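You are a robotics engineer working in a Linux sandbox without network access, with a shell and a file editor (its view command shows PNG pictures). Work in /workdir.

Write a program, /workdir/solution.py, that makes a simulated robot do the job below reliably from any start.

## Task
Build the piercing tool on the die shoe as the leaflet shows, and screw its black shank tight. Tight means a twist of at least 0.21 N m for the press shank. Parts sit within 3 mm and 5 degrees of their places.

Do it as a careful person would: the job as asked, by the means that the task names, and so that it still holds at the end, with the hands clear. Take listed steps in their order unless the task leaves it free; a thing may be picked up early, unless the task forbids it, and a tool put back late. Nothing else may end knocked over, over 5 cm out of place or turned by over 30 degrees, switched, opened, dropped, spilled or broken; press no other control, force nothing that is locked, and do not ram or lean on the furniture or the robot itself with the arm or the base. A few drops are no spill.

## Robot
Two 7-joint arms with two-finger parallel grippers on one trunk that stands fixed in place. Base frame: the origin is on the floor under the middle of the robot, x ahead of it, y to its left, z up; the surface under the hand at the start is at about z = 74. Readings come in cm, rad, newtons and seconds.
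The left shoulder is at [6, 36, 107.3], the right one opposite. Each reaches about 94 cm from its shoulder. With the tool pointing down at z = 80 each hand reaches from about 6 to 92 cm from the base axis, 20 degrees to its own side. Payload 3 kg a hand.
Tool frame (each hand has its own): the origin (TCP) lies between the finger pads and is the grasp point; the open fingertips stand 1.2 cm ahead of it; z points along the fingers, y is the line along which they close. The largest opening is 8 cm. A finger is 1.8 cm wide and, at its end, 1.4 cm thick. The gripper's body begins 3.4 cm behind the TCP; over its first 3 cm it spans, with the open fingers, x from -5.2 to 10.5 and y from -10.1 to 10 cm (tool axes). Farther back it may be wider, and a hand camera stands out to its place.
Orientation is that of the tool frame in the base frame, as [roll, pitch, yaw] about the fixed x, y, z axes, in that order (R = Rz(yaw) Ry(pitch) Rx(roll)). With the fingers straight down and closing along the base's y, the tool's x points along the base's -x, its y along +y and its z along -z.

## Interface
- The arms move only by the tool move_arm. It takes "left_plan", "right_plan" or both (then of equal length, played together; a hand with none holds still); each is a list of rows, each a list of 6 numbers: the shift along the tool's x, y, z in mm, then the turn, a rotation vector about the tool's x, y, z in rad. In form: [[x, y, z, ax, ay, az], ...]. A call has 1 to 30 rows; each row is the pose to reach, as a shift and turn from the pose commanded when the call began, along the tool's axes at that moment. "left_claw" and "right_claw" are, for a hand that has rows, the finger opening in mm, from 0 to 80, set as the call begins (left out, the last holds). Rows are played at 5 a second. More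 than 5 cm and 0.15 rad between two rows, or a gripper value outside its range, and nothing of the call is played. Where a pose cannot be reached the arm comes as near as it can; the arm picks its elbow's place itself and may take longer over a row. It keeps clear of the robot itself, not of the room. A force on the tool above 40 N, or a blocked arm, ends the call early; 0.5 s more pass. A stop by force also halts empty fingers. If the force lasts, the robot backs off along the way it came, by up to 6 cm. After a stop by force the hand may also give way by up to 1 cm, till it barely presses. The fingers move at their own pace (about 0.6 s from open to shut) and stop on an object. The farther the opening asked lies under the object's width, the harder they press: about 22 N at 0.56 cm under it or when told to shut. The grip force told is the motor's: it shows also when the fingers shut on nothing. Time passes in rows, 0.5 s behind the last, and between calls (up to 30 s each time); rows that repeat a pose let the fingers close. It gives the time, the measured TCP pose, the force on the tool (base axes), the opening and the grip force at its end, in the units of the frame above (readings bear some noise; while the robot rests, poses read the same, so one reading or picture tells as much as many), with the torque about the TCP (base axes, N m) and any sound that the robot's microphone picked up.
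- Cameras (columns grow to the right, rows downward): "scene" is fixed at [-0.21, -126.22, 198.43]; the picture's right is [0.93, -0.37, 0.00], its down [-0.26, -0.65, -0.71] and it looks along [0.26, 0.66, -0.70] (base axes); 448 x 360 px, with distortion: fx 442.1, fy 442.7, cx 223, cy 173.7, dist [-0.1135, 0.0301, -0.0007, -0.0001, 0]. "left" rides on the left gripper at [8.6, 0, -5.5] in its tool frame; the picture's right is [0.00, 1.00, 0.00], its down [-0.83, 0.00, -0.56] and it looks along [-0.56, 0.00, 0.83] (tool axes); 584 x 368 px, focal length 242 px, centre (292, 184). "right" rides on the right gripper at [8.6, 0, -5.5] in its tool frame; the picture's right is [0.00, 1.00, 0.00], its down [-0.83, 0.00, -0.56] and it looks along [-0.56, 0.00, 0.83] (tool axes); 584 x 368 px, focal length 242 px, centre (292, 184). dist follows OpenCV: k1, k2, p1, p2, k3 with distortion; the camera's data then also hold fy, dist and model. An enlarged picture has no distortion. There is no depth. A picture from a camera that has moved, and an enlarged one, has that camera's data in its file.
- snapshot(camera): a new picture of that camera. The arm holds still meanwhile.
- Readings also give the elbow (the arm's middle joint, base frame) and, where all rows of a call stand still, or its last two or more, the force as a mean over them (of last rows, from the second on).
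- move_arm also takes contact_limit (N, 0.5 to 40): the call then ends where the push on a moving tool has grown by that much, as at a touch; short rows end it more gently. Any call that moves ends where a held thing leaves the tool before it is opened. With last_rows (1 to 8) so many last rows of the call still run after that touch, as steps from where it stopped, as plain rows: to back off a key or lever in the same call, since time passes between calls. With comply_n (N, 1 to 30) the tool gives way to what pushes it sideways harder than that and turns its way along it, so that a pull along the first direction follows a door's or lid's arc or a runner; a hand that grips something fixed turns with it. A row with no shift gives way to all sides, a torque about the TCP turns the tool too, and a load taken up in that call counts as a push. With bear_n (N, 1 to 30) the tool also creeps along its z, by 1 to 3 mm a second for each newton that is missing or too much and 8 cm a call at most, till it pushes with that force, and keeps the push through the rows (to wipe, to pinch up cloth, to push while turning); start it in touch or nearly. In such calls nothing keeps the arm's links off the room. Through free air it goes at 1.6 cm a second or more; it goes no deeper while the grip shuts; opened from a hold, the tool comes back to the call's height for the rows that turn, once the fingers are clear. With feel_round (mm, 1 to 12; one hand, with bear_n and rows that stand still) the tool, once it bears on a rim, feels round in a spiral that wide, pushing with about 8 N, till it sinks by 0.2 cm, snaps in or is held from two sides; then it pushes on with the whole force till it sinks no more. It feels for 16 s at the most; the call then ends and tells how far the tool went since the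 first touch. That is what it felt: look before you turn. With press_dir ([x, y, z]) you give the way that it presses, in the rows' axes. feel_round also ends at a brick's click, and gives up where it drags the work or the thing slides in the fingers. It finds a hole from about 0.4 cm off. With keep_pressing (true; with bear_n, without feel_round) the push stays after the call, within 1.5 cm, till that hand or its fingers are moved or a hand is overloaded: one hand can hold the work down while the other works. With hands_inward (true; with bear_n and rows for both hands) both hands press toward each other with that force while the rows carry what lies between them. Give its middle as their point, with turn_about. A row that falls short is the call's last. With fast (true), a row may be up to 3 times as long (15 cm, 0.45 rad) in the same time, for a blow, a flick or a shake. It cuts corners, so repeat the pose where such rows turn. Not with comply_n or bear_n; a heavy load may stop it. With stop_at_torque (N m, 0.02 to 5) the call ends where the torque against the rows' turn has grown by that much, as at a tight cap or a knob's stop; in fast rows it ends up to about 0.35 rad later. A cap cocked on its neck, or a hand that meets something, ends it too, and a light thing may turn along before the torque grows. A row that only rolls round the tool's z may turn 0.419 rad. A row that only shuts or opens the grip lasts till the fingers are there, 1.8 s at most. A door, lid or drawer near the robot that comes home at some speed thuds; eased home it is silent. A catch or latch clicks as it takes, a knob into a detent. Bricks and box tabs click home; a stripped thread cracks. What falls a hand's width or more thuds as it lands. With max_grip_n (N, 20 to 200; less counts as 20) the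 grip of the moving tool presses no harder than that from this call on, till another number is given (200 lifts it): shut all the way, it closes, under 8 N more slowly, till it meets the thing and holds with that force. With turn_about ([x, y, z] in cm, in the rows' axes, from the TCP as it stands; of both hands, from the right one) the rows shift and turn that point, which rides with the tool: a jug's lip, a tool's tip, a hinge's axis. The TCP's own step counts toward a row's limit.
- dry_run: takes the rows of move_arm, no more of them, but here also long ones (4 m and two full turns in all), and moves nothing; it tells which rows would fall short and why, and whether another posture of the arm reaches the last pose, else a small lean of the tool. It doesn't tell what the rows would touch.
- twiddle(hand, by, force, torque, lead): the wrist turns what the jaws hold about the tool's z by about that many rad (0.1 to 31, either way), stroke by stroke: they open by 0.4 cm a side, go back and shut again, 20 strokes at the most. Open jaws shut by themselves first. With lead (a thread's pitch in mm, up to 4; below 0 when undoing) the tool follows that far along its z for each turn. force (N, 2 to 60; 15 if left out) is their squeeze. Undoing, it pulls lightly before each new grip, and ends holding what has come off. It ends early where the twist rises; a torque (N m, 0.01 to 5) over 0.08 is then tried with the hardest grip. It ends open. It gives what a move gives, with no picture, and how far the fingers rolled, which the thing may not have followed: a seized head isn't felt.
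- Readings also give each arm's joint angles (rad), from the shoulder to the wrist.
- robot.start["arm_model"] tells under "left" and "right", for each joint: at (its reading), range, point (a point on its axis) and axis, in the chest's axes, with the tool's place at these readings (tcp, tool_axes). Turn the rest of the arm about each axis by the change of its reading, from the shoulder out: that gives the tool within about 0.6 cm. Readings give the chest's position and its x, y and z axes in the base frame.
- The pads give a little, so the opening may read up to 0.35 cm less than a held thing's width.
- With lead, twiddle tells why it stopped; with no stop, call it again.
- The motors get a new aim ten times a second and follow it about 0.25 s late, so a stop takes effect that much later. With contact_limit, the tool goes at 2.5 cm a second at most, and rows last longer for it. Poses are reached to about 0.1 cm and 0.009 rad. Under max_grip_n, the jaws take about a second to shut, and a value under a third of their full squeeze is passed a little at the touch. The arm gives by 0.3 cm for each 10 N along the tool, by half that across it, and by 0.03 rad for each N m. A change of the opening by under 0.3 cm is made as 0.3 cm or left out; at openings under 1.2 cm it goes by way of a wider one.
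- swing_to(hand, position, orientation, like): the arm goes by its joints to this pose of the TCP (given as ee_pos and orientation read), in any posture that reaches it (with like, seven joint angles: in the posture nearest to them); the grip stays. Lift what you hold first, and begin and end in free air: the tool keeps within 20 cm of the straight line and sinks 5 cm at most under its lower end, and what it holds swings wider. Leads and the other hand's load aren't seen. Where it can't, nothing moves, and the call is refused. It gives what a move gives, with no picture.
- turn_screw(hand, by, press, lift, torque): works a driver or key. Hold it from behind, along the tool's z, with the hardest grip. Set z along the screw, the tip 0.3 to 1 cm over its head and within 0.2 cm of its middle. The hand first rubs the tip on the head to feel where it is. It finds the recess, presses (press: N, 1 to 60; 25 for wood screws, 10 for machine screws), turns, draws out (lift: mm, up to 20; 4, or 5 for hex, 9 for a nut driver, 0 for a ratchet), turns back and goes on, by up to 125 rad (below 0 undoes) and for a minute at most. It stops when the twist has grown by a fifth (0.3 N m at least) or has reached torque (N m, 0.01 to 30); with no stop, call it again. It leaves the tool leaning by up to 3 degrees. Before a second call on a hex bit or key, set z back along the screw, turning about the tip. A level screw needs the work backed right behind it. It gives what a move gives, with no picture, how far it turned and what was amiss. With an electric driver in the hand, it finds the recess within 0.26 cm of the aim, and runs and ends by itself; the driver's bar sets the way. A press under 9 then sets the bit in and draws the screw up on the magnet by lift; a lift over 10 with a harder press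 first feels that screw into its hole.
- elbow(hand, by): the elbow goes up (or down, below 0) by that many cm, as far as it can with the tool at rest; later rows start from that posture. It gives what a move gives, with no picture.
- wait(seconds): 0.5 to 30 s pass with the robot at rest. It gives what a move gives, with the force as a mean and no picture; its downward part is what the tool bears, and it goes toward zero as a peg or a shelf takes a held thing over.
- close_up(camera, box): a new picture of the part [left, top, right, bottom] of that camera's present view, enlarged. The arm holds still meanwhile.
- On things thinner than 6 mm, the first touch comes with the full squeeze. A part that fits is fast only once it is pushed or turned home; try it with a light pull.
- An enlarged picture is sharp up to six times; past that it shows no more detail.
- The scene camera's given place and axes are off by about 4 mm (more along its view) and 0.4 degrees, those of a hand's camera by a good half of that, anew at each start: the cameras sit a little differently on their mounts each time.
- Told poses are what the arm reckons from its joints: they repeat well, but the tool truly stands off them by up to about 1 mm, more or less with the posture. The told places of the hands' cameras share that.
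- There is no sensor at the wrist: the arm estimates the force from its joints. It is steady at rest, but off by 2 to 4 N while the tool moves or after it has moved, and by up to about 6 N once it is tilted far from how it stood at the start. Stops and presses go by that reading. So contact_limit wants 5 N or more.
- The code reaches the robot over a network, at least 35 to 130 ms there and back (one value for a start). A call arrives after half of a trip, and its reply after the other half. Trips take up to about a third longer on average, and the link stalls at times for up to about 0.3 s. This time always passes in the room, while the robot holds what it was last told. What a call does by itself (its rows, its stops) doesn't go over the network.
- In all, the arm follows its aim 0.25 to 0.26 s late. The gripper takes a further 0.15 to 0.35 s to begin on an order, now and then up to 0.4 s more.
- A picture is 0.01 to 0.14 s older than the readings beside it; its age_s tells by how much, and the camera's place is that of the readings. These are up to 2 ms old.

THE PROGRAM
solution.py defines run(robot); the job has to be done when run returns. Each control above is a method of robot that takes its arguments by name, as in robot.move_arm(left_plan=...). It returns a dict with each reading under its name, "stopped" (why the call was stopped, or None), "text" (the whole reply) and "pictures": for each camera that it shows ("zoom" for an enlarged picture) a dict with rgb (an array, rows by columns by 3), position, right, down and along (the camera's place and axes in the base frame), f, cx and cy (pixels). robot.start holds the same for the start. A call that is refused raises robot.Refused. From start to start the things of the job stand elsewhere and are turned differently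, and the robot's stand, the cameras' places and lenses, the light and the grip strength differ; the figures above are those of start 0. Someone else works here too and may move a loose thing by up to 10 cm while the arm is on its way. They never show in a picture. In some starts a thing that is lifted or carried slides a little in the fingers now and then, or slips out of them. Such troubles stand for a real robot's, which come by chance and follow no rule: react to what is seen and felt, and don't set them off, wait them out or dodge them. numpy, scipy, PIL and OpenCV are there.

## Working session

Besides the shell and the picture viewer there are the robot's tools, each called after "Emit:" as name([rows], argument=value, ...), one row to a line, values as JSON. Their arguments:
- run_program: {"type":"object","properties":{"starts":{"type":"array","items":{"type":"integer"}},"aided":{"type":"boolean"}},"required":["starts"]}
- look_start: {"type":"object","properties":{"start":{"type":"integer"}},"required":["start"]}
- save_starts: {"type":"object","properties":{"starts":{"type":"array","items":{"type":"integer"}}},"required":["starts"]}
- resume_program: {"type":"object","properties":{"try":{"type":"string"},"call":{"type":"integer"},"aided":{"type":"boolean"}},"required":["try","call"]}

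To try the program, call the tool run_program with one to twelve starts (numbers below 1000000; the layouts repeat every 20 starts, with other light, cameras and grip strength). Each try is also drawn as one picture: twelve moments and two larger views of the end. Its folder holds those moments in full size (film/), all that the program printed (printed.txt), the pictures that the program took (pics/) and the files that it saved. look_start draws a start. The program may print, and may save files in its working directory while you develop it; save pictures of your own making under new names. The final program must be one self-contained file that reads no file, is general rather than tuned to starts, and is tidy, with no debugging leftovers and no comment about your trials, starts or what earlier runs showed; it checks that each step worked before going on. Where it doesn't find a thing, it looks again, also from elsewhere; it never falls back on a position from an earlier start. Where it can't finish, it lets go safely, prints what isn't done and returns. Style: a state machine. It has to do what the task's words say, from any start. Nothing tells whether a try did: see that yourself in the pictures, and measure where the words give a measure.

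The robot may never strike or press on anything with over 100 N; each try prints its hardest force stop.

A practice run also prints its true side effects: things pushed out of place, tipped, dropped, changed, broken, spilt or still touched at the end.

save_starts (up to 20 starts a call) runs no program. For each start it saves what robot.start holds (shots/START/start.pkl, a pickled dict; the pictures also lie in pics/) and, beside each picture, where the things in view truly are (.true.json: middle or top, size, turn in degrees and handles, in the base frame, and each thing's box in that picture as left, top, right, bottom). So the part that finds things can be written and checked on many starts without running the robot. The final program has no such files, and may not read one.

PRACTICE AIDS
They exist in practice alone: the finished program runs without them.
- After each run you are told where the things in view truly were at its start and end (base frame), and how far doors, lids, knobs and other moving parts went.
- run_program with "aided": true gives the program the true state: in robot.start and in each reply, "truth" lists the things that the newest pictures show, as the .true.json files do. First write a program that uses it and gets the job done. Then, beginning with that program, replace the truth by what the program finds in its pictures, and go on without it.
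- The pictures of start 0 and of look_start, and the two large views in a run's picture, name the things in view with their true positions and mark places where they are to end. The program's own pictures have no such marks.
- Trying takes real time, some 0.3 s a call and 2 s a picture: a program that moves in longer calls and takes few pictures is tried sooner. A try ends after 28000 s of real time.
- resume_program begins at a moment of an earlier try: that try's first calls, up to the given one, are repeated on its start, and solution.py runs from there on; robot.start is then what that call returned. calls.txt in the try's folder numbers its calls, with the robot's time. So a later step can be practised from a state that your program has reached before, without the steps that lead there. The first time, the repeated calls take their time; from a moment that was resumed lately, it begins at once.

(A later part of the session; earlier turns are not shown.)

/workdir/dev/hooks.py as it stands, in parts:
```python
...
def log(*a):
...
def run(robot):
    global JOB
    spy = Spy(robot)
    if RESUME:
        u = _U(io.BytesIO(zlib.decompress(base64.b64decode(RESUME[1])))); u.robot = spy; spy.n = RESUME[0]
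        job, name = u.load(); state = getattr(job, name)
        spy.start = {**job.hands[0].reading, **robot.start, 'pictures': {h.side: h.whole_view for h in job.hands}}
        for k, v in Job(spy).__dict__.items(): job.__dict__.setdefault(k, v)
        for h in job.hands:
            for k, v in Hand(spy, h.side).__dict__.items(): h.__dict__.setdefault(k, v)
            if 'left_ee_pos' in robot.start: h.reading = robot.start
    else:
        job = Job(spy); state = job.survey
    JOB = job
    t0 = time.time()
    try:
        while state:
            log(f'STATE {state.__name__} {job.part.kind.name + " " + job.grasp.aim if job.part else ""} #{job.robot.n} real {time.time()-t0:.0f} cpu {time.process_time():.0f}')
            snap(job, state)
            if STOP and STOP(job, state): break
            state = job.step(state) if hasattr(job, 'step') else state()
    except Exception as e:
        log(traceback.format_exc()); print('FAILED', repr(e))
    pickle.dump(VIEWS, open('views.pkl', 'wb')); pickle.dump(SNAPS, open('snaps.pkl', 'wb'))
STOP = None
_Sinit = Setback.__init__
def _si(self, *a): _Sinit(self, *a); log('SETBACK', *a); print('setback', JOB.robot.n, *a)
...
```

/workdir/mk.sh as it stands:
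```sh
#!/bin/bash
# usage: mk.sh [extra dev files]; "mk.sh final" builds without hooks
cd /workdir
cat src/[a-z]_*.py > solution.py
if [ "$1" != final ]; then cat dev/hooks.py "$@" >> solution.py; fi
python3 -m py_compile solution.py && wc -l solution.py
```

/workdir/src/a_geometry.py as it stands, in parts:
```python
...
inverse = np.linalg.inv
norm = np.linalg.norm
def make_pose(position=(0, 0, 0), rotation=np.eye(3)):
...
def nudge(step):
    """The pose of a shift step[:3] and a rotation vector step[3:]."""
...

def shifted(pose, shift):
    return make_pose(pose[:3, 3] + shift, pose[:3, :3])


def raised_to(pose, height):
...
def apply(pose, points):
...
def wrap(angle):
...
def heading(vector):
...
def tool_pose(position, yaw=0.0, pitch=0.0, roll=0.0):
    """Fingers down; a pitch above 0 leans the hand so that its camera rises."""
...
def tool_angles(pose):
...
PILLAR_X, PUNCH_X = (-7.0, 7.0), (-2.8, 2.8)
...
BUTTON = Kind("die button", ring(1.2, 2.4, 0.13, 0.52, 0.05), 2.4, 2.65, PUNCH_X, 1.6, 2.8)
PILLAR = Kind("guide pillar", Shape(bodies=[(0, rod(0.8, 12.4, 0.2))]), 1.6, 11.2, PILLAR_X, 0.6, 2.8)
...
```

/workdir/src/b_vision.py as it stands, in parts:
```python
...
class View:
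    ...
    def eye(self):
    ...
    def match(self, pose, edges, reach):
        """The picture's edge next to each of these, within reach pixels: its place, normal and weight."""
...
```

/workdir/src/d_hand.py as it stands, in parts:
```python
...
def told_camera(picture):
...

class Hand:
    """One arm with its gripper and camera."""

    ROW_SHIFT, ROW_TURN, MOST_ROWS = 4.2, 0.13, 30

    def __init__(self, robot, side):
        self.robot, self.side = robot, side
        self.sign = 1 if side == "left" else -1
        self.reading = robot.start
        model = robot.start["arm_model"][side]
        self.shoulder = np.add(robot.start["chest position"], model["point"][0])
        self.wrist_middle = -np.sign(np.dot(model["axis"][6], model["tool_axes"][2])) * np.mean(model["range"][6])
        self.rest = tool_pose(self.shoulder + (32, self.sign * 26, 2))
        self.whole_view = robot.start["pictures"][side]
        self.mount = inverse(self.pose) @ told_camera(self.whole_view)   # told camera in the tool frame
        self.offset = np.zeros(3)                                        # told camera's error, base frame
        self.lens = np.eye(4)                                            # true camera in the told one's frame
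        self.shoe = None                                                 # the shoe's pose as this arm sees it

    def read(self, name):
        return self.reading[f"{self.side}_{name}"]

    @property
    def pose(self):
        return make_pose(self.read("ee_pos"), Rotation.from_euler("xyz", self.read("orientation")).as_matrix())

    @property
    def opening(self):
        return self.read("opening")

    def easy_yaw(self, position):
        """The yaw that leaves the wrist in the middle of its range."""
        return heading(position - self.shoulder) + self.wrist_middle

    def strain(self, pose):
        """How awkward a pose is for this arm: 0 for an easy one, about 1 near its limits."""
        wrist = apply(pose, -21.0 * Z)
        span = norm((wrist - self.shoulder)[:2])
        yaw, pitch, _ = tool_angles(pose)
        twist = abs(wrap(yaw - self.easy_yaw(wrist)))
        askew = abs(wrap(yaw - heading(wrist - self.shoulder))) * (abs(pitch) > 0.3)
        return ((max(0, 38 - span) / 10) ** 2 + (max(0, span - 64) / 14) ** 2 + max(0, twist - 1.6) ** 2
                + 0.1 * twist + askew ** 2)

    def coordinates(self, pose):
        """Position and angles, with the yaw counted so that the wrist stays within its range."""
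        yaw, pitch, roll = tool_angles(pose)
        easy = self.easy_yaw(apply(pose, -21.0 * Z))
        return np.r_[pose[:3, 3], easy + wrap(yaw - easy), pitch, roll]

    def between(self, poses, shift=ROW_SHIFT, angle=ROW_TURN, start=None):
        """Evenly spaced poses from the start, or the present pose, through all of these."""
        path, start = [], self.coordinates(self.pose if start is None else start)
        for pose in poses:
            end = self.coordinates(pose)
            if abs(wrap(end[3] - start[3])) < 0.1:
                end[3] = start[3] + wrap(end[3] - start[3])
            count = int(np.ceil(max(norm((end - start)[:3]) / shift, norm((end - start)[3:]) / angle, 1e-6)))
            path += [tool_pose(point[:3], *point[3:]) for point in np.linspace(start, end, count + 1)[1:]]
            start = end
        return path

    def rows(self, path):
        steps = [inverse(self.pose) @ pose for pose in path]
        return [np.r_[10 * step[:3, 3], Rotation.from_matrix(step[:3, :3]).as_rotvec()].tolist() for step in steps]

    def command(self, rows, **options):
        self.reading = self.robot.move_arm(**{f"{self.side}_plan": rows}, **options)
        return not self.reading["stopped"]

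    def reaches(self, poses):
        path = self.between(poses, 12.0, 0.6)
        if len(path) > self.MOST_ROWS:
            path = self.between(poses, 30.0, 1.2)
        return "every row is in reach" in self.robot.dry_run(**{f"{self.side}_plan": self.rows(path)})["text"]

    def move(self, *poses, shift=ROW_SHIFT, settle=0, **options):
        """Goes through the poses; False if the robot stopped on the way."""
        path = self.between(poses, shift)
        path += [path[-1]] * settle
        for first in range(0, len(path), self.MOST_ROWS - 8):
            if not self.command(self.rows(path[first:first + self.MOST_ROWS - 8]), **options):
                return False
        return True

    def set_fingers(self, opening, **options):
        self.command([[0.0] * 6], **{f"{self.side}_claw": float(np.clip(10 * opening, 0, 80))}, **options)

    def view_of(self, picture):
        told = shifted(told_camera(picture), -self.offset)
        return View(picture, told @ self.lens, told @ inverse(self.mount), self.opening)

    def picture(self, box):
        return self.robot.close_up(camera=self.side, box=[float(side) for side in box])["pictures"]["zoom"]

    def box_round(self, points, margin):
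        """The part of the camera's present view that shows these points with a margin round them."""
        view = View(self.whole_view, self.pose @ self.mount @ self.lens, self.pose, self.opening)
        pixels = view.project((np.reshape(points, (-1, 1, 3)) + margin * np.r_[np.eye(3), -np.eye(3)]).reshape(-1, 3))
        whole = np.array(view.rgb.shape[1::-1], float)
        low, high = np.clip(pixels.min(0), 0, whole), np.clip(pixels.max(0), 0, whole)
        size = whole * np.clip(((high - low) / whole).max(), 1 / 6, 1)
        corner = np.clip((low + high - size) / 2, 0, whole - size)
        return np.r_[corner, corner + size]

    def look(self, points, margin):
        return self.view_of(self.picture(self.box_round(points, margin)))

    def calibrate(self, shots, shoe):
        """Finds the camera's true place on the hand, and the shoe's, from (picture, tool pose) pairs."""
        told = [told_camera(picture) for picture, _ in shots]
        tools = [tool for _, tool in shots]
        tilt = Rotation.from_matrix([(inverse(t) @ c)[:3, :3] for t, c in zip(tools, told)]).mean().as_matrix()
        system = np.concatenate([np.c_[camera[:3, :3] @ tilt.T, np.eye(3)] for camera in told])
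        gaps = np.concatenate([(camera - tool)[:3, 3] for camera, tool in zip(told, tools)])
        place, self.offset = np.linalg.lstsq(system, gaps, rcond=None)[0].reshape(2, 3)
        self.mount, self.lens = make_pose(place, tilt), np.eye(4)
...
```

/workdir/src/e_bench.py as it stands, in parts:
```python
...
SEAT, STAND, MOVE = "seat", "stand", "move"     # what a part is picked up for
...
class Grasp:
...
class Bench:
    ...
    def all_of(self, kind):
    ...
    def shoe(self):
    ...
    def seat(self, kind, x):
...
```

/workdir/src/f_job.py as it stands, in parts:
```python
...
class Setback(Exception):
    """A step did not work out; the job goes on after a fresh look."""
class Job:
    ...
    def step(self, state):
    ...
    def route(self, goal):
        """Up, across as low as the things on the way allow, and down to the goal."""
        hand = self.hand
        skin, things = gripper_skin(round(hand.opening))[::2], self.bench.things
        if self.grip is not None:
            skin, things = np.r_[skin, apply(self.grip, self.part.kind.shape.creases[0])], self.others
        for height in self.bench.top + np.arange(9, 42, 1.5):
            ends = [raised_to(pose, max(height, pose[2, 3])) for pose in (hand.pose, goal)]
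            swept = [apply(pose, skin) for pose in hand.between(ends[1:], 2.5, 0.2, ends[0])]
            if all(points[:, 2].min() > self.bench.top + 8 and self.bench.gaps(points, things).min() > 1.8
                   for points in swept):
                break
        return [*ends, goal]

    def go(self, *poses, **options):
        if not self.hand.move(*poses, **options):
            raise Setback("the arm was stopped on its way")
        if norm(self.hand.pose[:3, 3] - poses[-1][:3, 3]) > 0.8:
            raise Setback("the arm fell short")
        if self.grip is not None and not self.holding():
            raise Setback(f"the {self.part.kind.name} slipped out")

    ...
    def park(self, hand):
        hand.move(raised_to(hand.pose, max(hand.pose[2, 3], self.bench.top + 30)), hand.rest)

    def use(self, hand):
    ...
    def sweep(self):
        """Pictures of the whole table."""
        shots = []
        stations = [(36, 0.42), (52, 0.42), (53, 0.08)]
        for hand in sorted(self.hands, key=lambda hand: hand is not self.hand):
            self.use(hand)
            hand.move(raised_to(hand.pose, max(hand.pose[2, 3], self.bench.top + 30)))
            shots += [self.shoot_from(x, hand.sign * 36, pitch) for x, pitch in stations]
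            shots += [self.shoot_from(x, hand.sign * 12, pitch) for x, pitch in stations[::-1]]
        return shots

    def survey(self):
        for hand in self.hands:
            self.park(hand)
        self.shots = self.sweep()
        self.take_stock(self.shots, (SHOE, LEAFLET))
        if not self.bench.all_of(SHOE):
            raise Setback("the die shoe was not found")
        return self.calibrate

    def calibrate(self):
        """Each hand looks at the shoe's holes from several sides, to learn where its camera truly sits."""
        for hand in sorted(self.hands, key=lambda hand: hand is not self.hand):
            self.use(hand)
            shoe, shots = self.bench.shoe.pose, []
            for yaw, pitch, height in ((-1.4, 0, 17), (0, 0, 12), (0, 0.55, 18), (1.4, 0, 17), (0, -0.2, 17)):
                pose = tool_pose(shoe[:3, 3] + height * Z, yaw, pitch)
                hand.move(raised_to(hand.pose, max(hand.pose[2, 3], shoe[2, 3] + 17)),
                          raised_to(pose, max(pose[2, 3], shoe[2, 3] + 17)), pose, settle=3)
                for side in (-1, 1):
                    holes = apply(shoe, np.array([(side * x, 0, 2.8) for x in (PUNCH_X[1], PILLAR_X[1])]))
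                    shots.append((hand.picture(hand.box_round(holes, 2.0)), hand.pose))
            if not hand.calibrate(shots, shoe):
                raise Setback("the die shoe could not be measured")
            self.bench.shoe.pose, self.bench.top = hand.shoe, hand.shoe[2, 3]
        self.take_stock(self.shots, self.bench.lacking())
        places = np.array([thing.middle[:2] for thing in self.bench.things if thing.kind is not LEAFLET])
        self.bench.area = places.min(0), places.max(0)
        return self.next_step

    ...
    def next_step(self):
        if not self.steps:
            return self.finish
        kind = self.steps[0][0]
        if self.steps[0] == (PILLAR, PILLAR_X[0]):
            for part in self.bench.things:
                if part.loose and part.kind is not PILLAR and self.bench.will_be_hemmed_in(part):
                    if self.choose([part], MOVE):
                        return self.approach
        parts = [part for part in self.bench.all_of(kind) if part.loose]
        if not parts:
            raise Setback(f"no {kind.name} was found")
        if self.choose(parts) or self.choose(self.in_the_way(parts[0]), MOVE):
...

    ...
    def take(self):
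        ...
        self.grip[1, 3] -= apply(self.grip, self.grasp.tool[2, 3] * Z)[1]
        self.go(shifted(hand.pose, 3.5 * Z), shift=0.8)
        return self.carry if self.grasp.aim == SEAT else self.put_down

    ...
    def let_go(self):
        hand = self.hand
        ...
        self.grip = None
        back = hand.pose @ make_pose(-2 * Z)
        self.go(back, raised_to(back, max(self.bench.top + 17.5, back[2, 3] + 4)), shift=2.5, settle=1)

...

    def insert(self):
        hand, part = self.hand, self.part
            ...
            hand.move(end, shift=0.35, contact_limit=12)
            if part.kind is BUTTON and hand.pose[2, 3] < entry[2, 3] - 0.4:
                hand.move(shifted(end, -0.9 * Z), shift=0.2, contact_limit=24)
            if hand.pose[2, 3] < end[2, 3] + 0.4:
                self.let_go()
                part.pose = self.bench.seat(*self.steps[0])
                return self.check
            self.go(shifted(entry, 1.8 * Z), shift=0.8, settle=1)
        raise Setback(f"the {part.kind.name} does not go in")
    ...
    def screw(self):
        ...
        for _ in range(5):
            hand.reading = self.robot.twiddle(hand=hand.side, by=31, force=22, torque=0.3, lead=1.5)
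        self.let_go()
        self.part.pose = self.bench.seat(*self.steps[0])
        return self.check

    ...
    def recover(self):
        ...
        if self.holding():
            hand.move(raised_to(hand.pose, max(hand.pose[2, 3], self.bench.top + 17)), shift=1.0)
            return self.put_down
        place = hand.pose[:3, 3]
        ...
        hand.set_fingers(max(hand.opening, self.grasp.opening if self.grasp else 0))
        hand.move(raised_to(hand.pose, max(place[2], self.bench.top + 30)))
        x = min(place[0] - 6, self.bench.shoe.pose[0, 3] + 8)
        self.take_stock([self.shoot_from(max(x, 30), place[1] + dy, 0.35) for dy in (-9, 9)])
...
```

Emit:
run_program(starts=[0,12], aided=true)

```text
start 0: the program ran to its end; ended at 413 s after 316 calls; force stops 4, the hardest at 50 N; side effects: die button0 is still touched; picture: runs/017_start0/film.png
truly, at the start (base frame, cm): guide pillar middle [45.6, 15.7, 80.8], turned -124.0 degrees; die button middle [23.7, 17.6, 75.2], turned 143.0 degrees; bronze pillar collar middle [25.9, -16.8, 74.8], turned 118.0 degrees; red rubber spring middle [55.8, 16.8, 75.5], turned 99.0 degrees; piercing punch middle [31.0, -6.5, 77.1], turned -14.0 degrees; guide pillar middle [42.9, 11.7, 80.8], turned -124.0 degrees; die button middle [60.0, 2.1, 75.2], turned -27.0 degrees; bronze pillar collar middle [37.4, 29.7, 74.8], turned -125.0 degrees; red rubber spring middle [26.9, 7.6, 75.5], turned -51.0 degrees; piercing punch middle [52.1, 27.1, 77.1], turned 173.0 degrees; yellow stripper plate middle [56.0, -10.5, 74.5], turned 107.0 degrees; punch plate middle [35.8, -40.0, 76.6], turned -71.0 degrees; blue top plate middle [54.7, -43.8, 74.6], turned 174.0 degrees; press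 shank middle [31.4, -18.2, 75.4], turned -101.0 degrees; pillar block middle [41.5, 9.7, 75.7], turned -124.0 degrees; carton middle [82.3, 37.6, 76.2], turned -89.0 degrees
truly, at the end (base frame, cm): guide pillar middle [45.6, 15.7, 80.8], turned -124.0 degrees; die button middle [42.0, -12.2, 79.2], turned 30.0 degrees; bronze pillar collar middle [25.9, -16.8, 74.8], turned 118.0 degrees; red rubber spring middle [55.8, 16.8, 75.5], turned 99.0 degrees; piercing punch middle [31.0, -6.5, 77.1], turned -14.0 degrees; die button middle [42.0, -12.2, 76.8], turned -15.0 degrees; red rubber spring middle [26.9, 7.6, 75.5], turned -51.0 degrees; piercing punch middle [52.1, 27.1, 77.1], turned 173.0 degrees; yellow stripper plate middle [56.0, -10.5, 74.5], turned 107.0 degrees; punch plate middle [35.8, -40.0, 76.6], turned -71.0 degrees; blue top plate middle [54.7, -43.8, 74.6], turned 174.0 degrees; press shank middle [31.4, -18.2, 75.4], turned -101.0 degrees; die shoe middle [42.0, -15.0, 75.4], turned -90.0 degrees; pillar block middle [41.5, 9.7, 75.7], turned -124.0 degrees; leaflet middle [75.9, -7.1, 87.3], turned -87.0 degrees
setback 90 the arm fell short
refound die button [42.0, -12.2, 76.8] 1
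setback 118 the arm was stopped on its way
setback 144 the arm was stopped on its way
setback 178 the die button does not go in
setback 205 the arm fell short
setback 236 the arm was stopped on its way
setback 263 the arm fell short
setback 290 the arm fell short
setback 316 the arm was stopped on its way
Not done: die button, die button, guide pillar, guide pillar, bronze collar, bronze collar, yellow stripper plate, red spring, red spring, punch plate, piercing punch, piercing punch, blue top plate, press shank - the arm was stopped on its way

start 12: the program ran to its end; ended at 191 s after 650 calls; force stops 0; side effects: none; picture: runs/017_start12/film.png
truly, at the start (base frame, cm): guide pillar middle [53.8, 16.9, 80.8], turned -92.0 degrees; die button middle [42.5, 18.3, 75.2], turned 73.0 degrees; bronze pillar collar middle [26.0, -18.0, 74.8], turned 173.0 degrees; red rubber spring middle [42.3, 2.3, 75.5], turned 162.0 degrees; piercing punch middle [60.2, 20.5, 77.1], turned -156.0 degrees; guide pillar middle [53.7, 12.1, 80.8], turned -92.0 degrees; die button middle [35.4, 2.7, 75.2], turned -93.0 degrees; bronze pillar collar middle [27.0, -1.2, 74.8], turned 10.0 degrees; red rubber spring middle [32.9, 13.9, 75.5], turned 60.0 degrees; piercing punch middle [49.2, 22.8, 77.1], turned -54.0 degrees; yellow stripper plate middle [40.6, -35.4, 74.5], turned -176.0 degrees; punch plate middle [56.7, -49.4, 76.6], turned 161.0 degrees; blue top plate middle [54.7, -14.7, 74.6], turned 75.0 degrees; press shank middle [27.1, -24.1, 75.4], turned -97.0 degrees; die shoe middle [42.0, -15.0, 75.4], turned -90.0 degrees; leaflet middle [74.5, -20.7, 87.3], turned -82.0 degrees
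truly, at the end (base frame, cm): guide pillar middle [53.8, 16.9, 80.8], turned -92.0 degrees; die button middle [42.5, 18.3, 75.2], turned 73.0 degrees; bronze pillar collar middle [26.0, -18.0, 74.8], turned 173.0 degrees; red rubber spring middle [42.3, 2.3, 75.5], turned 162.0 degrees; piercing punch middle [60.2, 20.5, 77.1], turned -156.0 degrees; guide pillar middle [53.7, 12.1, 80.8], turned -92.0 degrees; die button middle [35.4, 2.7, 75.2], turned -93.0 degrees; bronze pillar collar middle [27.0, -1.2, 74.8], turned 10.0 degrees; red rubber spring middle [32.9, 13.9, 75.5], turned 60.0 degrees; piercing punch middle [49.2, 22.8, 77.1], turned -54.0 degrees; yellow stripper plate middle [40.6, -35.4, 74.5], turned -176.0 degrees; punch plate middle [56.7, -49.4, 76.6], turned 161.0 degrees; blue top plate middle [54.7, -14.7, 74.6], turned 75.0 degrees; press shank middle [27.1, -24.1, 75.4], turned -97.0 degrees; die shoe middle [42.0, -15.0, 75.4], turned -90.0 degrees; pillar block middle [53.6, 9.7, 75.7], turned -92.0 degrees
refused row 1 steps farther than a row can; nothing moved
setback 153 there is no way to take the die button
setback 224 there is no way to take the die button
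setback 295 there is no way to take the die button
setback 366 there is no way to take the die button
setback 437 there is no way to take the die button
setback 508 there is no way to take the die button
setback 579 there is no way to take the die button
setback 650 there is no way to take the die button
Not done: die button, die button, guide pillar, guide pillar, bronze collar, bronze collar, yellow stripper plate, red spring, red spring, punch plate, piercing punch, piercing punch, blue top plate, press shank - there is no way to take the die button
```

```bash
cd /workdir && cat > lg.sh <<'EOF'
#!/bin/bash
# lg.sh RUN lo hi : log lines between call numbers
awk -v lo=$2 -v hi=$3 '{ if (match($0,/#[0-9]+/)) n=substr($0,RSTART+1,RLENGTH-1)+0; if (n>=lo && n<=hi) print }' /workdir/runs/$1*/log.txt | sed -e 's/ T\[[^]]*\]//' -e 's/  */ /g' | cut -c1-${4:-200}
EOF
chmod +x lg.sh; ./lg.sh 017_start0 1 125 | grep -v "^ #[0-9] \|^ #[12][0-9] " | head -75; echo; ./lg.sh 017_start12 50 90 260| head -30
```

```text
STATE calibrate #29 real 27 cpu 1
 #30 41s r p[ 42. -14.99 91.06] a[-1.4 -0.2 -0.36] F[ 0.8 -0.2 -0.2] o8.0 g0.1 el139
 #33 45s r p[ 42.01 -15. 85.98] a[-0. -0.2 0.56] F[-1.3 0.5 1.6] o8.0 g0.0 el138
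 #36 48s r p[ 42.02 -15.01 92. ] a[ 0. 54.7 -0.16] F[ 2.1 -0.1 0.9] o8.0 g0.1 el138
 #39 53s r p[ 41.97 -14.99 91.01] a[ 1.4 0.4 -0.06] F[ 0. -0.7 -0.2] o8.0 g0.0 el140
 #42 57s r p[ 42.05 -15.03 90.96] a[ 0. -19.6 0.06] F[ 0.6 -0.8 1.4] o8.0 g0.1 el140
CAL right True mount [ 8.58 0.01 -5.47] off [-0.06 0.08 -0.13] lens [ 0.07 -0.07 -0.11] rv[-0.35 0.53 0.03] shoe [ 42.01 -15.01 74.01] rv[ -0.01 -0.01 -157.08]
 #45 63s r p[ 37.99 -61.91 109.37] a[ 0.01 -0.2 0.36] F[-0.8 -0.1 3.1] o8.0 g0.0 el139
 #46 69s l p[ 42.02 -15.06 91.21] a[-1.4 -0.2 0.36] F[-0.3 -0.2 1.5] o8.0 g0.0 el133
 #47 70s l p[ 41.99 -14.91 90.93] a[-1.4 0.3 -0.36] F[ 1.4 -0.1 1.9] o8.0 g0.1 el133
 #50 74s l p[ 41.98 -15. 86.04] a[ 0. 0. -0.56] F[ 0.3 -1.6 0.5] o8.0 g0.0 el131
 #53 77s l p[ 42.02 -15.05 92.04] a[-0. 54.4 0.16] F[ 0.2 -1.1 0.8] o8.0 g0.0 el128
 #56 81s l p[ 41.98 -15.02 90.98] a[1.4 0.2 0.66] F[-0.3 -0.7 2.3] o8.0 g0.0 el131
 #59 85s l p[ 42.01 -15.04 91.02] a[ 0. -20.2 0.16] F[-0.3 -1.3 -1. ] o8.0 g0.1 el133
CAL left True mount [ 8.57 -0. -5.49] off [-0.02 0.11 -0.01] lens [0.02 0.03 0.22] rv[-0.01 0.22 -0.54] shoe [ 41.91 -15.03 73.99] rv[ -0.02 -0.01 -157.01]
STATE next_step #61 real 64 cpu 5
STATE approach die button seat #62 real 66 cpu 5
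 #63 89s l {'left_claw': 36.0} p[ 42. -15.03 91.02] a[ 0. -20.2 0.16] F[-0.3 -1.2 -1. ] o3.6 g0.0 el133
 #64 91s l p[60.06 2.12 88.96] a[-0.27 -0.2 -0.36] F[ 0.3 -1.4 0.2] o3.6 g0.0 el131
 SEE measure die button sc 0.83 n [204] at [59.93 2.01 73.99] d [-0.07 -0.09 -0.01] r [ 0.03 -0.02 0. ]
STATE take die button seat #65 real 68 cpu 5
 #66 93s l p[59.96 2.04 81.13] a[-0.26 0.2 0.36] F[-0.6 0.1 0. ] o3.6 g0.0 el127
 SEE measure die button sc 0.87 n [201] at [59.93 2.01 73.98] d [-0.01 -0. -0.01] r [0.05 0.02 0. ]
 #68 94s l p[59.9 1.98 79.66] a[-0.26 0.2 0.36] F[-0.5 0.3 0.6] o3.6 g0.1 el126
 #69 96s l {'contact_limit': 12} p[59.95 1.98 76.71] a[-0.27 -0.2 -0.36] F[-1.2 -1.2 0.3] o3.6 g0.1 el125
 #70 97s l {'left_claw': 0.0, 'max_grip_n': 200} p[59.97 1.99 76.7 ] a[-0.27 -0.2 -0.36] F[-1. -1.5 0.3] o2.32 g22.2 el125
 #71 98s l p[59.94 2.04 80.21] a[-0.27 -0.2 -0.16] F[ 0.7 -1.3 1.2] o2.32 g22.1 el126
STATE carry die button seat #71 real 76 cpu 6
 #73 101s l p[ 41.95 -12.22 81.5 ] a[-0.01 -0.4 -0.56] F[-0.1 -0.4 -0.4] o2.32 g21.6 el129
STATE insert die button seat #73 real 80 cpu 6
 SEE measure_grip die button sc 0.84 n [157] at [ 41.94 -12.24 78.76] d [ 0.04 -0.01 -0. ] r [ 0.04 0.21 -0. ]
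 GRIP [ 0.01 -0. 2.72] was [0.05 0.01 2.72] turn [-0.04 0.21 0. ]
 #75 103s l p[ 41.95 -12.2 80.55] a[ 0. -0.4 -0.36] F[ 0.6 1.1 -0.3] o2.32 g22.4 el129
 #76 103s l p[ 41.95 -12.26 79.91] a[ 0. -0.4 -0.36] F[-0.2 0.7 0. ] o2.32 g21.6 el129
 #77 105s l {'contact_limit': 12} p[ 41.99 -12.22 79.17] a[-0.01 -0.5 -0.66] F[0. 0.2 0.6] o2.28 g21.6 el128 stopped in row 5 (left hand): contact
 #78 106s l p[ 41.8 -12.24 81.41] a[-0.01 -0.5 -0.66] F[-0.9 -1.7 -0.8] o2.28 g22.3 el129
 SEE measure_grip die button sc 0.80 n [153] at [ 41.74 -12.29 78.73] d [-0.04 -0.02 0.05] r [-0.6 0.58 -0. ]
 GRIP [ 0.06 -0.02 2.68] was [ 0.01 -0. 2.72] turn [ 0.6 0.58 -0. ]
 #80 107s l p[ 41.95 -12.14 80.56] a[-0.01 -0.9 0.04] F[-0.7 -0.6 1.2] o2.28 g22.7 el129
 #81 108s l p[ 41.92 -12.25 79.81] a[ 0. -0.9 0.16] F[-0.2 0.2 0. ] o2.28 g21.8 el128
 #82 110s l {'contact_limit': 12} p[ 42.01 -12.26 79.16] a[-0.01 -0.9 0.16] F[ 1.7 0.5 -0.9] o2.28 g22.0 el128 stopped in row 5 (left hand): contact
 #83 111s l p[ 41.89 -12.21 81.3 ] a[-0.01 -0.9 0.16] F[-0.6 -0.6 0.7] o2.28 g22.5 el129
 SEE measure_grip die button sc 0.83 n [150] at [ 41.77 -12.22 78.65] d [-0.07 -0. 0.04] r [-0.37 3.09 0.01]
 GRIP [ 0.12 -0.03 2.63] was [ 0.06 -0.02 2.68] turn [ 0.39 3.09 -0.01]
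 #85 112s l p[ 41.9 -12.19 80.53] a[ 0. -4. 0.56] F[ 0.6 0.5 -0.4] o2.28 g21.7 el129
 #86 113s l p[ 41.92 -12.24 79.84] a[-0.01 -4. 0.36] F[-0.2 -1.3 1.4] o2.28 g21.9 el128
 #87 115s l {'contact_limit': 12} p[ 42.01 -12.22 78.86] a[-0. -4. 0.36] F[-2.1 2.4 12.1] o2.28 g21.4 el128
 #88 117s l {'contact_limit': 24} p[ 42.04 -12.23 78.02] a[-0. -4.7 0.16] F[-1.6 4.8 22.9] o2.28 g21.7 el128
 #89 119s l {'left_claw': 30.999999999999996} p[ 42.04 -12.23 78.02] a[-0. -4.5 0.16] F[ 0.1 -1.2 1.7] o3.08 g0.0 el128
 #90 121s l p[ 41.81 -12.18 90.43] a[-0. -4.5 0.16] F[-0.6 0.5 -0.5] o3.08 g0.0 el134
SETBACK the arm fell short
STATE recover die button seat #90 real 108 cpu 6
 #91 122s l {'left_claw': 36.0} p[ 41.81 -12.19 90.42] a[-0. -4.5 0.16] F[-0.6 0.5 -0.4] o3.6 g0.2 el134
 #92 124s l p[ 41.76 -12.23 104.02] a[-0. -4.5 0.16] F[-0.8 -0.1 1.3] o3.6 g0.1 el137
 #93 125s l p[ 42.01 -21.21 105.84] a[-0. 35.1 0.16] F[0. 0.3 2.1] o3.6 g0.0 el129
 #95 128s l p[ 41.86 -3.21 105.94] a[ 0.01 34.7 0.56] F[ 0. 0.6 -0.2] o3.6 g0.1 el138
REFOUND {'name': 'die button', 'centre': [42.0, -12.2, 76.8], 'size': [2.4, 2.4, 2.4], 'yaw': -15.0, 'tilt': 1, 'foot_top_z': [75.6, 78.0]}
STATE next_step die button seat #97 real 113 cpu 6
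 #98 132s l p[ 38.05 62.05 109.07] a[ 0. 0.4 -0.36] F[-0.2 -0.8 0.1] o3.6 g0.2 el130
STATE approach die button seat #99 real 116 cpu 6
 #100 133s r {'right_claw': 36.0} p[ 37.98 -61.98 109.32] a[ 0.01 0. -0.16] F[ 1.2 -0.2 1.4] o3.6 g0.0 el139
 #101 138s r p[23.84 17.63 89.05] a[ 2.09 0.2 -0.16] F[-1.4 -0.3 3.7] o3.6 g0.0 el135
 #102 139s r p[23.89 17.63 89.06] a[ 2.09 0. -0.36] F[-1.4 -0.2 3.6] o3.6 g0.0 el135
 SEE measure die button sc 0.92 n [202] at [23.73 17.58 74.01] d [-0.09 -0.05 -0.02] r [ 0.01 -0.01 -0. ]
STATE take die button seat #103 real 121 cpu 6
 #104 140s r p[23.75 17.56 81.1 ] a[ 2.09 -0.5 0.56] F[-0.1 -0.3 0.6] o3.6 g0.1 el131
 SEE measure die button sc 0.88 n [200] at [23.71 17.6 73.98] d [-0.02 0.03 -0.03] r [-0. -0.03 -0. ]
 #106 141s r p[23.69 17.58 79.63] a[ 2.1 0.2 -0.06] F[0.4 0.1 2.2] o3.6 g0.1 el130
 #107 143s r {'contact_limit': 12} p[23.72 17.67 76.61] a[2.09 0.2 0.04] F[-1.3 0.2 0.9] o3.6 g0.0 el128
 #108 145s r {'right_claw': 0.0, 'max_grip_n': 200} p[23.72 17.68 76.6 ] a[2.09 0.2 0.04] F[-1.1 0.2 1.2] o2.32 g22.2 el128
 #109 146s r p[23.69 17.64 80.14] a[2.09 0.2 0.04] F[ 1.8 0.2 -1.6] o2.32 g22.1 el130
STATE carry die button seat #109 real 126 cpu 6
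 #111 151s r p[ 42.11 -12.15 81.39] a[0.26 0. 0.36] F[-1.1 2. 1.5] o2.32 g22.1 el136
STATE insert die button seat #111 real 132 cpu 7
 SEE measure_grip die button sc 0.81 n [156] at [ 41.98 -12.2 78.74] d [-0.02 -0.03 0.03] r [-0.05 -0.07 0.01]

 #50 72s l p[ 41.88 -15.08 85.98] a[ 0. 0.2 -0.36] F[0.4 0.8 0.3] o7.99 g0.1 el131
 #53 75s l p[ 41.92 -15.09 91.97] a[-0. 55.1 -0.06] F[ 1.6 0. -0.8] o7.99 g0.0 el128
 #56 80s l p[ 41.91 -15.03 91.39] a[-2.69 24.8 0.36] F[ 0.7 -0.2 0.4] o7.99 g0.0 el132
 #57 85s l p[ 41.97 -15.05 90.99] a[ 1.4 -0.4 0.16] F[-0.5 0.4 -0.5] o7.99 g0.1 el130
 #60 87s l p[ 41.98 -15.1 90.95] a[ 0.97 -6.1 0.16] F[1.3 0.6 0.1] o7.99 g0.1 el113 left hand out of reach, approached as far as the arm can: row 5 (row 5: joint 7 at its end (1 is at the shoulder); short by 0.0 cm and 0.087 rad)
CAL left True mount [ 8.54 -0.01 -5.45] off [-0.07 0.1 0.02] lens [ 0.06 -0.26 0.03] rv[-0.11 -0.06 -0.11] shoe [ 41.99 -15.01 73.97] rv[ 0.01 0.01 -157.02]
STATE next_step #62 real 65 cpu 5
 #63 dry left left hand would fall short: row 2, 3, 4, 5, 6, 7 (row 2: joint 7 at its end (1 is at the shoulder); short by 3.4 cm and 0.541 rad; another posture of 
 #64 dry left left hand would fall short: row 2, 3, 4, 5 (row 2: joint 7 at its end (1 is at the shoulder); short by 6.7 cm and 0.576 rad; another posture of the ar
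 #65 dry left left hand would fall short: row 2, 3, 4, 5 (row 2: joint 7 at its end (1 is at the shoulder); short by 11.1 cm and 0.401 rad; another posture of the a
 #66 dry left left hand would fall short: row 2, 3, 4, 5, 6, 7 (row 2: joint 7 at its end (1 is at the shoulder); short by 3.3 cm and 0.593 rad; another posture of 
 #67 dry left left hand would fall short: row 2, 3, 4, 5 (row 2: joint 7 at its end (1 is at the shoulder); short by 6.6 cm and 0.489 rad; another posture of the ar
 #68 dry left left hand would fall short: row 2, 3, 4, 5, 6 (row 2: joint 7 at its end (1 is at the shoulder); short by 5.1 cm and 0.506 rad; another posture of the
 #69 dry left left hand would fall short: row 2, 3, 4, 5 (row 2: joint 7 at its end (1 is at the shoulder); short by 11.0 cm and 0.314 rad; another posture of the a
 #70 dry left left hand would fall short: row 2, 3, 4, 5, 6, 7 (row 2: joint 7 at its end (1 is at the shoulder); short by 2.9 cm and 0.541 rad; another posture of 
 #71 dry left left hand would fall short: row 2, 3, 4, 5 (row 2: joint 7 at its end (1 is at the shoulder); short by 6.7 cm and 0.401 rad; another posture of the ar
 #72 dry left left hand would fall short: row 2, 3, 4, 5, 6, 7 (row 2: joint 7 at its end (1 is at the shoulder); short by 2.9 cm and 0.576 rad; another posture of 
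 #73 dry left left hand would fall short: row 2, 3, 4 (row 2: joint 7 at its end (1 is at the shoulder); short by 9.3 cm and 0.471 rad; another posture of the arm r
 #74 dry left left hand would fall short: row 2, 3, 4, 5, 6, 7 (row 2: joint 7 at its end (1 is at the shoulder); short by 4.0 cm and 0.506 rad; another posture of 
 #75 dry left left hand would fall short: row 2, 3, 4, 5 (row 2: joint 7 at its end (1 is at the shoulder); short by 10.3 cm and 0.227 rad; another posture of the a
 #76 dry left left hand would fall short: row 2, 3, 4, 5, 6, 7, 8 (row 2: joint 7 at its end (1 is at the shoulder); short by 3.4 cm and 0.506 rad; another posture 
 #77 dry left left hand would fall short: row 2, 3, 4, 5, 6, 7 (row 2: joint 7 at its end (1 is at the shoulder); short by 2.5 cm and 0.541 rad; another posture of 
 #78 dry left left hand would fall short: row 2, 3, 4, 5 (row 2: joint 2, 7 at its end (1 is at the shoulder); short by 9.5 cm and 0.14 rad; another posture of the 
 #79 dry left left hand would fall short: row 2, 3, 4, 5, 6, 7 (row 2: joint 7 at its end (1 is at the shoulder); short by 4.0 cm and 0.541 rad; another posture of 
 #80 91s l p[ 42.06 -14.92 103.87] a[ 0.98 -6.1 0.16] F[0.1 1. 0. ] o7.99 g0.1 el111 left hand out of reach, approached as far as the arm can: row 5 (row 5: joint 7 at its end (1 is at the shoulder); short by 4.0 cm and 0.052 rad)
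REFUSED move_arm row 1 steps farther than a row can; nothing moved
STATE recover #81 real 71 cpu 6
 #82 92s l {'left_claw': 79.9} p[ 42.06 -14.92 103.85] a[ 0.98 -6.1 0.16] F[0. 1.1 0. ] o7.99 g0.0 el111
 #83 93s l p[ 42.06 -14.93 103.96] a[ 0.98 -6.1 0.16] F[ 0.6 0.5 -0.2] o7.99 g0.0 el111
 #84 94s l p[ 42.06 -14.93 103.95] a[ 0.98 -6.1 0.16] F[ 0.5 0.6 -0.3] o7.99 g0.2 el111 left hand out of reach, approached as far as the arm can: row 1 (row 1: joint 7 at its end (1 is at the shoulder); short by 1.0 cm and 0.122 rad)
```

```bash
cd /workdir && python3 - <<'EOF'
s=open('src/d_hand.py').read()
i=s.index('class Hand:'); j=s.index('    def view_of')
s=s[:i]+'''class Hand:
    """One arm with its gripper and camera."""

    ROW_SHIFT, ROW_TURN, MOST_ROWS = 4.2, 0.13, 30
    WRIST = np.array([0, 0, -21.0])     # in the tool frame

    def __init__(self, robot, side):
        self.robot, self.side = robot, side
        self.sign = 1 if side == "left" else -1
        self.reading = robot.start
        self.aim = self.pose                                             # the pose last commanded
        model = robot.start["arm_model"][side]
        self.shoulder = np.add(robot.start["chest position"], model["point"][0])
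        self.wrist_middle = np.mean(model["range"][6])
        self.rest = tool_pose(self.shoulder + (32, self.sign * 26, 2))
        self.rest_joints = None
        self.whole_view = robot.start["pictures"][side]
        self.mount = inverse(self.pose) @ told_camera(self.whole_view)   # told camera in the tool frame
        self.offset = np.zeros(3)                                        # told camera's error, base frame
        self.lens = np.eye(4)                                            # true camera in the told one's frame
        self.shoe = None                                                 # the shoe's pose as this arm sees it

    def read(self, name):
        return self.reading[f"{self.side}_{name}"]

    @property
    def pose(self):
        return make_pose(self.read("ee_pos"), Rotation.from_euler("xyz", self.read("orientation")).as_matrix())

    @property
    def opening(self):
        return self.read("opening")

    def bearing(self, pose):
        """The direction in which the arm reaches out to this pose."""
        return heading(apply(pose, self.WRIST) - self.shoulder)

    def strain(self, pose):
        """How awkward a pose is for this arm: 0 for an easy one, about 1 near its limits."""
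        span = norm((apply(pose, self.WRIST) - self.shoulder)[:2])
        yaw, pitch, _ = tool_angles(pose)
        twist = abs(wrap(yaw - self.bearing(pose) - self.wrist_middle))
        askew = wrap(yaw - self.bearing(pose)) * (abs(pitch) > 0.3)
        return ((max(0, 38 - span) / 10) ** 2 + (max(0, span - 64) / 14) ** 2 + (max(0, twist - 1.6) / 0.7) ** 2
                + 0.1 * twist + askew ** 2)

    def coordinates(self, pose, wrist):
        """Position and angles, with the yaw counted so that the last joint comes nearest to this angle."""
        yaw, pitch, roll = tool_angles(pose)
        near = self.bearing(pose) + wrist
        return np.r_[pose[:3, 3], near + wrap(yaw - near), pitch, roll]

    def between(self, poses, shift=ROW_SHIFT, angle=ROW_TURN, start=None):
        """Evenly spaced poses from the start, or the commanded pose, through all of these."""
        path, start = [], self.coordinates(self.aim if start is None else start, self.read("joint angles")[6])
        for pose in poses:
            end = self.coordinates(pose, self.wrist_middle)
            if abs(wrap(end[3] - start[3])) < 0.1 and norm((end - start)[:2]) < 5:
                end[3] = start[3] + wrap(end[3] - start[3])
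            count = int(np.ceil(max(norm((end - start)[:3]) / shift, norm((end - start)[3:]) / angle, 1e-6)))
            path += [tool_pose(point[:3], *point[3:]) for point in np.linspace(start, end, count + 1)[1:]]
            start = end
        return path

    def plan(self, path):
        steps = [as_step(inverse(self.aim) @ pose) for pose in path]
        return {f"{self.side}_plan": [np.r_[10 * step[:3], step[3:]].tolist() for step in steps]}

    def note(self, reading):
        """Takes in the reply to a call after which the commanded pose is where the tool is."""
        self.reading = reading
        self.aim = self.pose

    def command(self, path, **options):
        """One call of move_arm; False if it ended early."""
        self.note(self.robot.move_arm(**self.plan(path), **options))
        if self.reading["stopped"] or "out of reach" in self.reading["text"]:
            return False
        lag = as_step(inverse(path[-1]) @ self.pose)
        self.aim = path[-1] @ nudge(0.3 * lag * (norm(lag[:3]) < 0.25))
        return True

    def move(self, *poses, shift=ROW_SHIFT, settle=0, **options):
        """Goes through the poses; False if the robot stopped on the way."""
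        path = self.between(poses, shift)
        path += [path[-1]] * settle
        return all(self.command(path[first:first + self.MOST_ROWS], **options)
                   for first in range(0, len(path), self.MOST_ROWS))

    def reaches(self, poses):
        path = self.between(poses, 10.0, 0.45)
        if len(path) > self.MOST_ROWS:
            path = self.between(poses, 30.0, 1.2)
        return "every row is in reach" in self.robot.dry_run(**self.plan(path))["text"]

    def set_fingers(self, opening, **options):
        self.command([self.aim], **{f"{self.side}_claw": float(np.clip(10 * opening, 0, 80))}, **options)

    def park(self, height):
        """Goes up to that height and aside, and into its usual posture."""
        arrived = self.move(raised_to(self.aim, max(self.aim[2, 3], height)), self.rest)
        joints = self.read("joint angles")
        self.rest_joints = self.rest_joints or joints
        if not arrived or abs(np.subtract(joints, self.rest_joints)).max() > 0.4:
            angles = Rotation.from_matrix(self.rest[:3, :3]).as_euler("xyz")
            self.note(self.robot.swing_to(hand=self.side, position=self.rest[:3, 3].tolist(),
                                          orientation=angles.tolist(), like=self.rest_joints))

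'''+s[j:]
open('src/d_hand.py','w').write(s)
s=open('src/a_geometry.py').read()
s=s.replace('''def shifted(''','''def as_step(pose):
    return np.r_[pose[:3, 3], Rotation.from_matrix(pose[:3, :3]).as_rotvec()]


def shifted(''')
open('src/a_geometry.py','w').write(s)
s=open('src/f_job.py').read()
s=s.replace('''        if norm(self.hand.pose[:3, 3] - poses[-1][:3, 3]) > 0.8:
            raise Setback("the arm fell short")
''','')
s=s.replace('''        hand.move(raised_to(hand.pose, max(hand.pose[2, 3], self.bench.top + 30)), hand.rest)
''','''        hand.park(self.bench.top + 30)

    def rise(self, height, **options):
        """Goes straight up, if the TCP is less high than that over the table."""
        aim = self.hand.aim
        return self.hand.move(raised_to(aim, max(aim[2, 3], self.bench.top + height)), **options)
''')
s=s.replace("            hand.move(raised_to(hand.pose, max(hand.pose[2, 3], self.bench.top + 30)))\n            shots +=","            self.rise(30)\n            shots +=")
s=s.replace('''            for yaw, pitch, height in ((-1.4, 0, 17), (0, 0, 12), (0, 0.55, 18), (1.4, 0, 17), (0, -0.2, 17)):
                pose = tool_pose(shoe[:3, 3] + height * Z, yaw, pitch)
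                hand.move(raised_to(hand.pose, max(hand.pose[2, 3], shoe[2, 3] + 17)),
                          raised_to(pose, max(pose[2, 3], shoe[2, 3] + 17)), pose, settle=3)
''','''            for yaw, pitch, height in ((0, 0.55, 18), (-1.6, 0, 17), (0, 0, 12), (1.1, 0, 17), (0, -0.2, 17)):
                pose = tool_pose(shoe[:3, 3] + height * Z, hand.bearing(shoe) + yaw, pitch)
                hand.move(pose, settle=3)
''')
s=s.replace("for pose in (hand.pose, goal)]","for pose in (hand.aim, goal)]")
s=s.replace('''        if self.steps[0] == (PILLAR, PILLAR_X[0]):
''','''        seat = self.bench.seat(*self.steps[0])
        for part in self.bench.all_of(kind):
            if part.loose and norm((part.pose - seat)[:2, 3]) < 0.6 and not part.lying:
                self.grasp = Grasp(part, SEAT, tool_pose(kind.grip * Z))
                return self.check
        if self.steps[0] == (PILLAR, PILLAR_X[0]):
''')
s=s.replace("self.go(shifted(hand.pose, 3.5 * Z), shift=0.8)","self.go(shifted(hand.aim, 3.5 * Z), shift=0.8)")
s=s.replace("back = hand.pose @ make_pose(-2 * Z)","back = hand.pose @ make_pose(-2 * Z)")
s=s.replace('''            if part.kind is BUTTON and hand.pose[2, 3] < entry[2, 3] - 0.4:
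                hand.move(shifted(end, -0.9 * Z), shift=0.2, contact_limit=24)
            if hand.pose[2, 3] < end[2, 3] + 0.4:
                self.let_go()
                part.pose = self.bench.seat(*self.steps[0])
                return self.check
''','''            if part.kind is BUTTON and hand.pose[2, 3] < entry[2, 3] - 0.2:
                self.push(shifted(end, -1.5 * Z), 30)
            if hand.pose[2, 3] < end[2, 3] + 0.5:
                part.pose = self.bench.seat(*self.steps[0])
                self.let_go()
                return self.check
''')
s=s.replace('''    def insert(self):''','''    def push(self, goal, force):
        """Moves on toward the goal, down, until the tool presses with that force."""
        hand = self.hand
        hand.move(goal, shift=0.2, contact_limit=max(5.0, force - hand.read("ft_force")[2]))
        hand.move(hand.pose)

    def insert(self):''')
s=s.replace('''            hand.reading = self.robot.twiddle(hand=hand.side, by=31, force=22, torque=0.3, lead=1.5)
        self.let_go()
        self.part.pose = self.bench.seat(*self.steps[0])
''','''            hand.note(self.robot.twiddle(hand=hand.side, by=31, force=22, torque=0.3, lead=1.5))
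        self.part.pose = self.bench.seat(*self.steps[0])
        self.let_go()
''')
s=s.replace("            hand.move(raised_to(hand.pose, max(hand.pose[2, 3], self.bench.top + 17)), shift=1.0)\n","            self.rise(17, shift=1.0)\n")
s=s.replace("        hand.move(raised_to(hand.pose, max(place[2], self.bench.top + 30)))\n","        self.park(hand)\n")
open('src/f_job.py','w').write(s)
s=open('dev/hooks.py').read()
s=s.replace("            if 'left_ee_pos' in robot.start: h.reading = robot.start\n","            if 'left_ee_pos' in robot.start: h.reading = robot.start\n")
s=s.replace("STOP = None\n","STOP = lambda job, state: len(job.setbacks) > 3\n")
open('dev/hooks.py','w').write(s)
EOF
./mk.sh dev/aid.py
```

```text
1296 solution.py
```

Emit:
run_program(starts=[0], aided=true)

```text
start 0: the program ran to its end; ended at 199 s after 223 calls; force stops 0; side effects: die stripper is still touched; picture: runs/018_start0/film.png
truly, at the start (base frame, cm): guide pillar middle [45.6, 15.7, 80.8], turned -124.0 degrees; die button middle [23.7, 17.6, 75.2], turned 143.0 degrees; bronze pillar collar middle [25.9, -16.8, 74.8], turned 118.0 degrees; red rubber spring middle [55.8, 16.8, 75.5], turned 99.0 degrees; piercing punch middle [31.0, -6.5, 77.1], turned -14.0 degrees; guide pillar middle [42.9, 11.7, 80.8], turned -124.0 degrees; die button middle [60.0, 2.1, 75.2], turned -27.0 degrees; bronze pillar collar middle [37.4, 29.7, 74.8], turned -125.0 degrees; red rubber spring middle [26.9, 7.6, 75.5], turned -51.0 degrees; piercing punch middle [52.1, 27.1, 77.1], turned 173.0 degrees; yellow stripper plate middle [56.0, -10.5, 74.5], turned 107.0 degrees; punch plate middle [35.8, -40.0, 76.6], turned -71.0 degrees; blue top plate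 middle [54.7, -43.8, 74.6], turned 174.0 degrees; press shank middle [31.4, -18.2, 75.4], turned -101.0 degrees; pillar block middle [41.5, 9.7, 75.7], turned -124.0 degrees; carton middle [82.3, 37.6, 76.2], turned -89.0 degrees
truly, at the end (base frame, cm): guide pillar middle [45.6, 15.7, 80.8], turned -124.0 degrees; die button middle [42.0, -12.2, 76.9], turned 111.0 degrees; bronze pillar collar middle [25.9, -16.8, 74.8], turned 118.0 degrees; red rubber spring middle [55.8, 16.8, 75.5], turned 99.0 degrees; piercing punch middle [31.0, -6.5, 77.1], turned -14.0 degrees; guide pillar middle [42.9, 11.7, 80.8], turned -124.0 degrees; die button middle [42.1, -17.8, 76.8], turned -60.0 degrees; bronze pillar collar middle [37.4, 29.7, 74.8], turned -125.0 degrees; red rubber spring middle [26.9, 7.6, 75.5], turned -51.0 degrees; piercing punch middle [52.1, 27.1, 77.1], turned 173.0 degrees; yellow stripper plate middle [56.0, -10.5, 90.1], turned 107.0 degrees; punch plate middle [35.8, -40.0, 76.6], turned -71.0 degrees; blue top plate middle [54.7, -43.8, 74.6], turned 174.0 degrees; press shank middle [31.4, -18.2, 75.4], turned -101.0 degrees; leaflet middle [75.9, -7.1, 87.3], turned -87.0 degrees; die shoe middle [42.0, -15.0, 75.4], turned -90.0 degrees
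setback 142 there is no room to put the yellow stripper plate down
setback 169 there is no room to put the yellow stripper plate down
setback 196 there is no room to put the yellow stripper plate down
setback 223 there is no room to put the yellow stripper plate down
```

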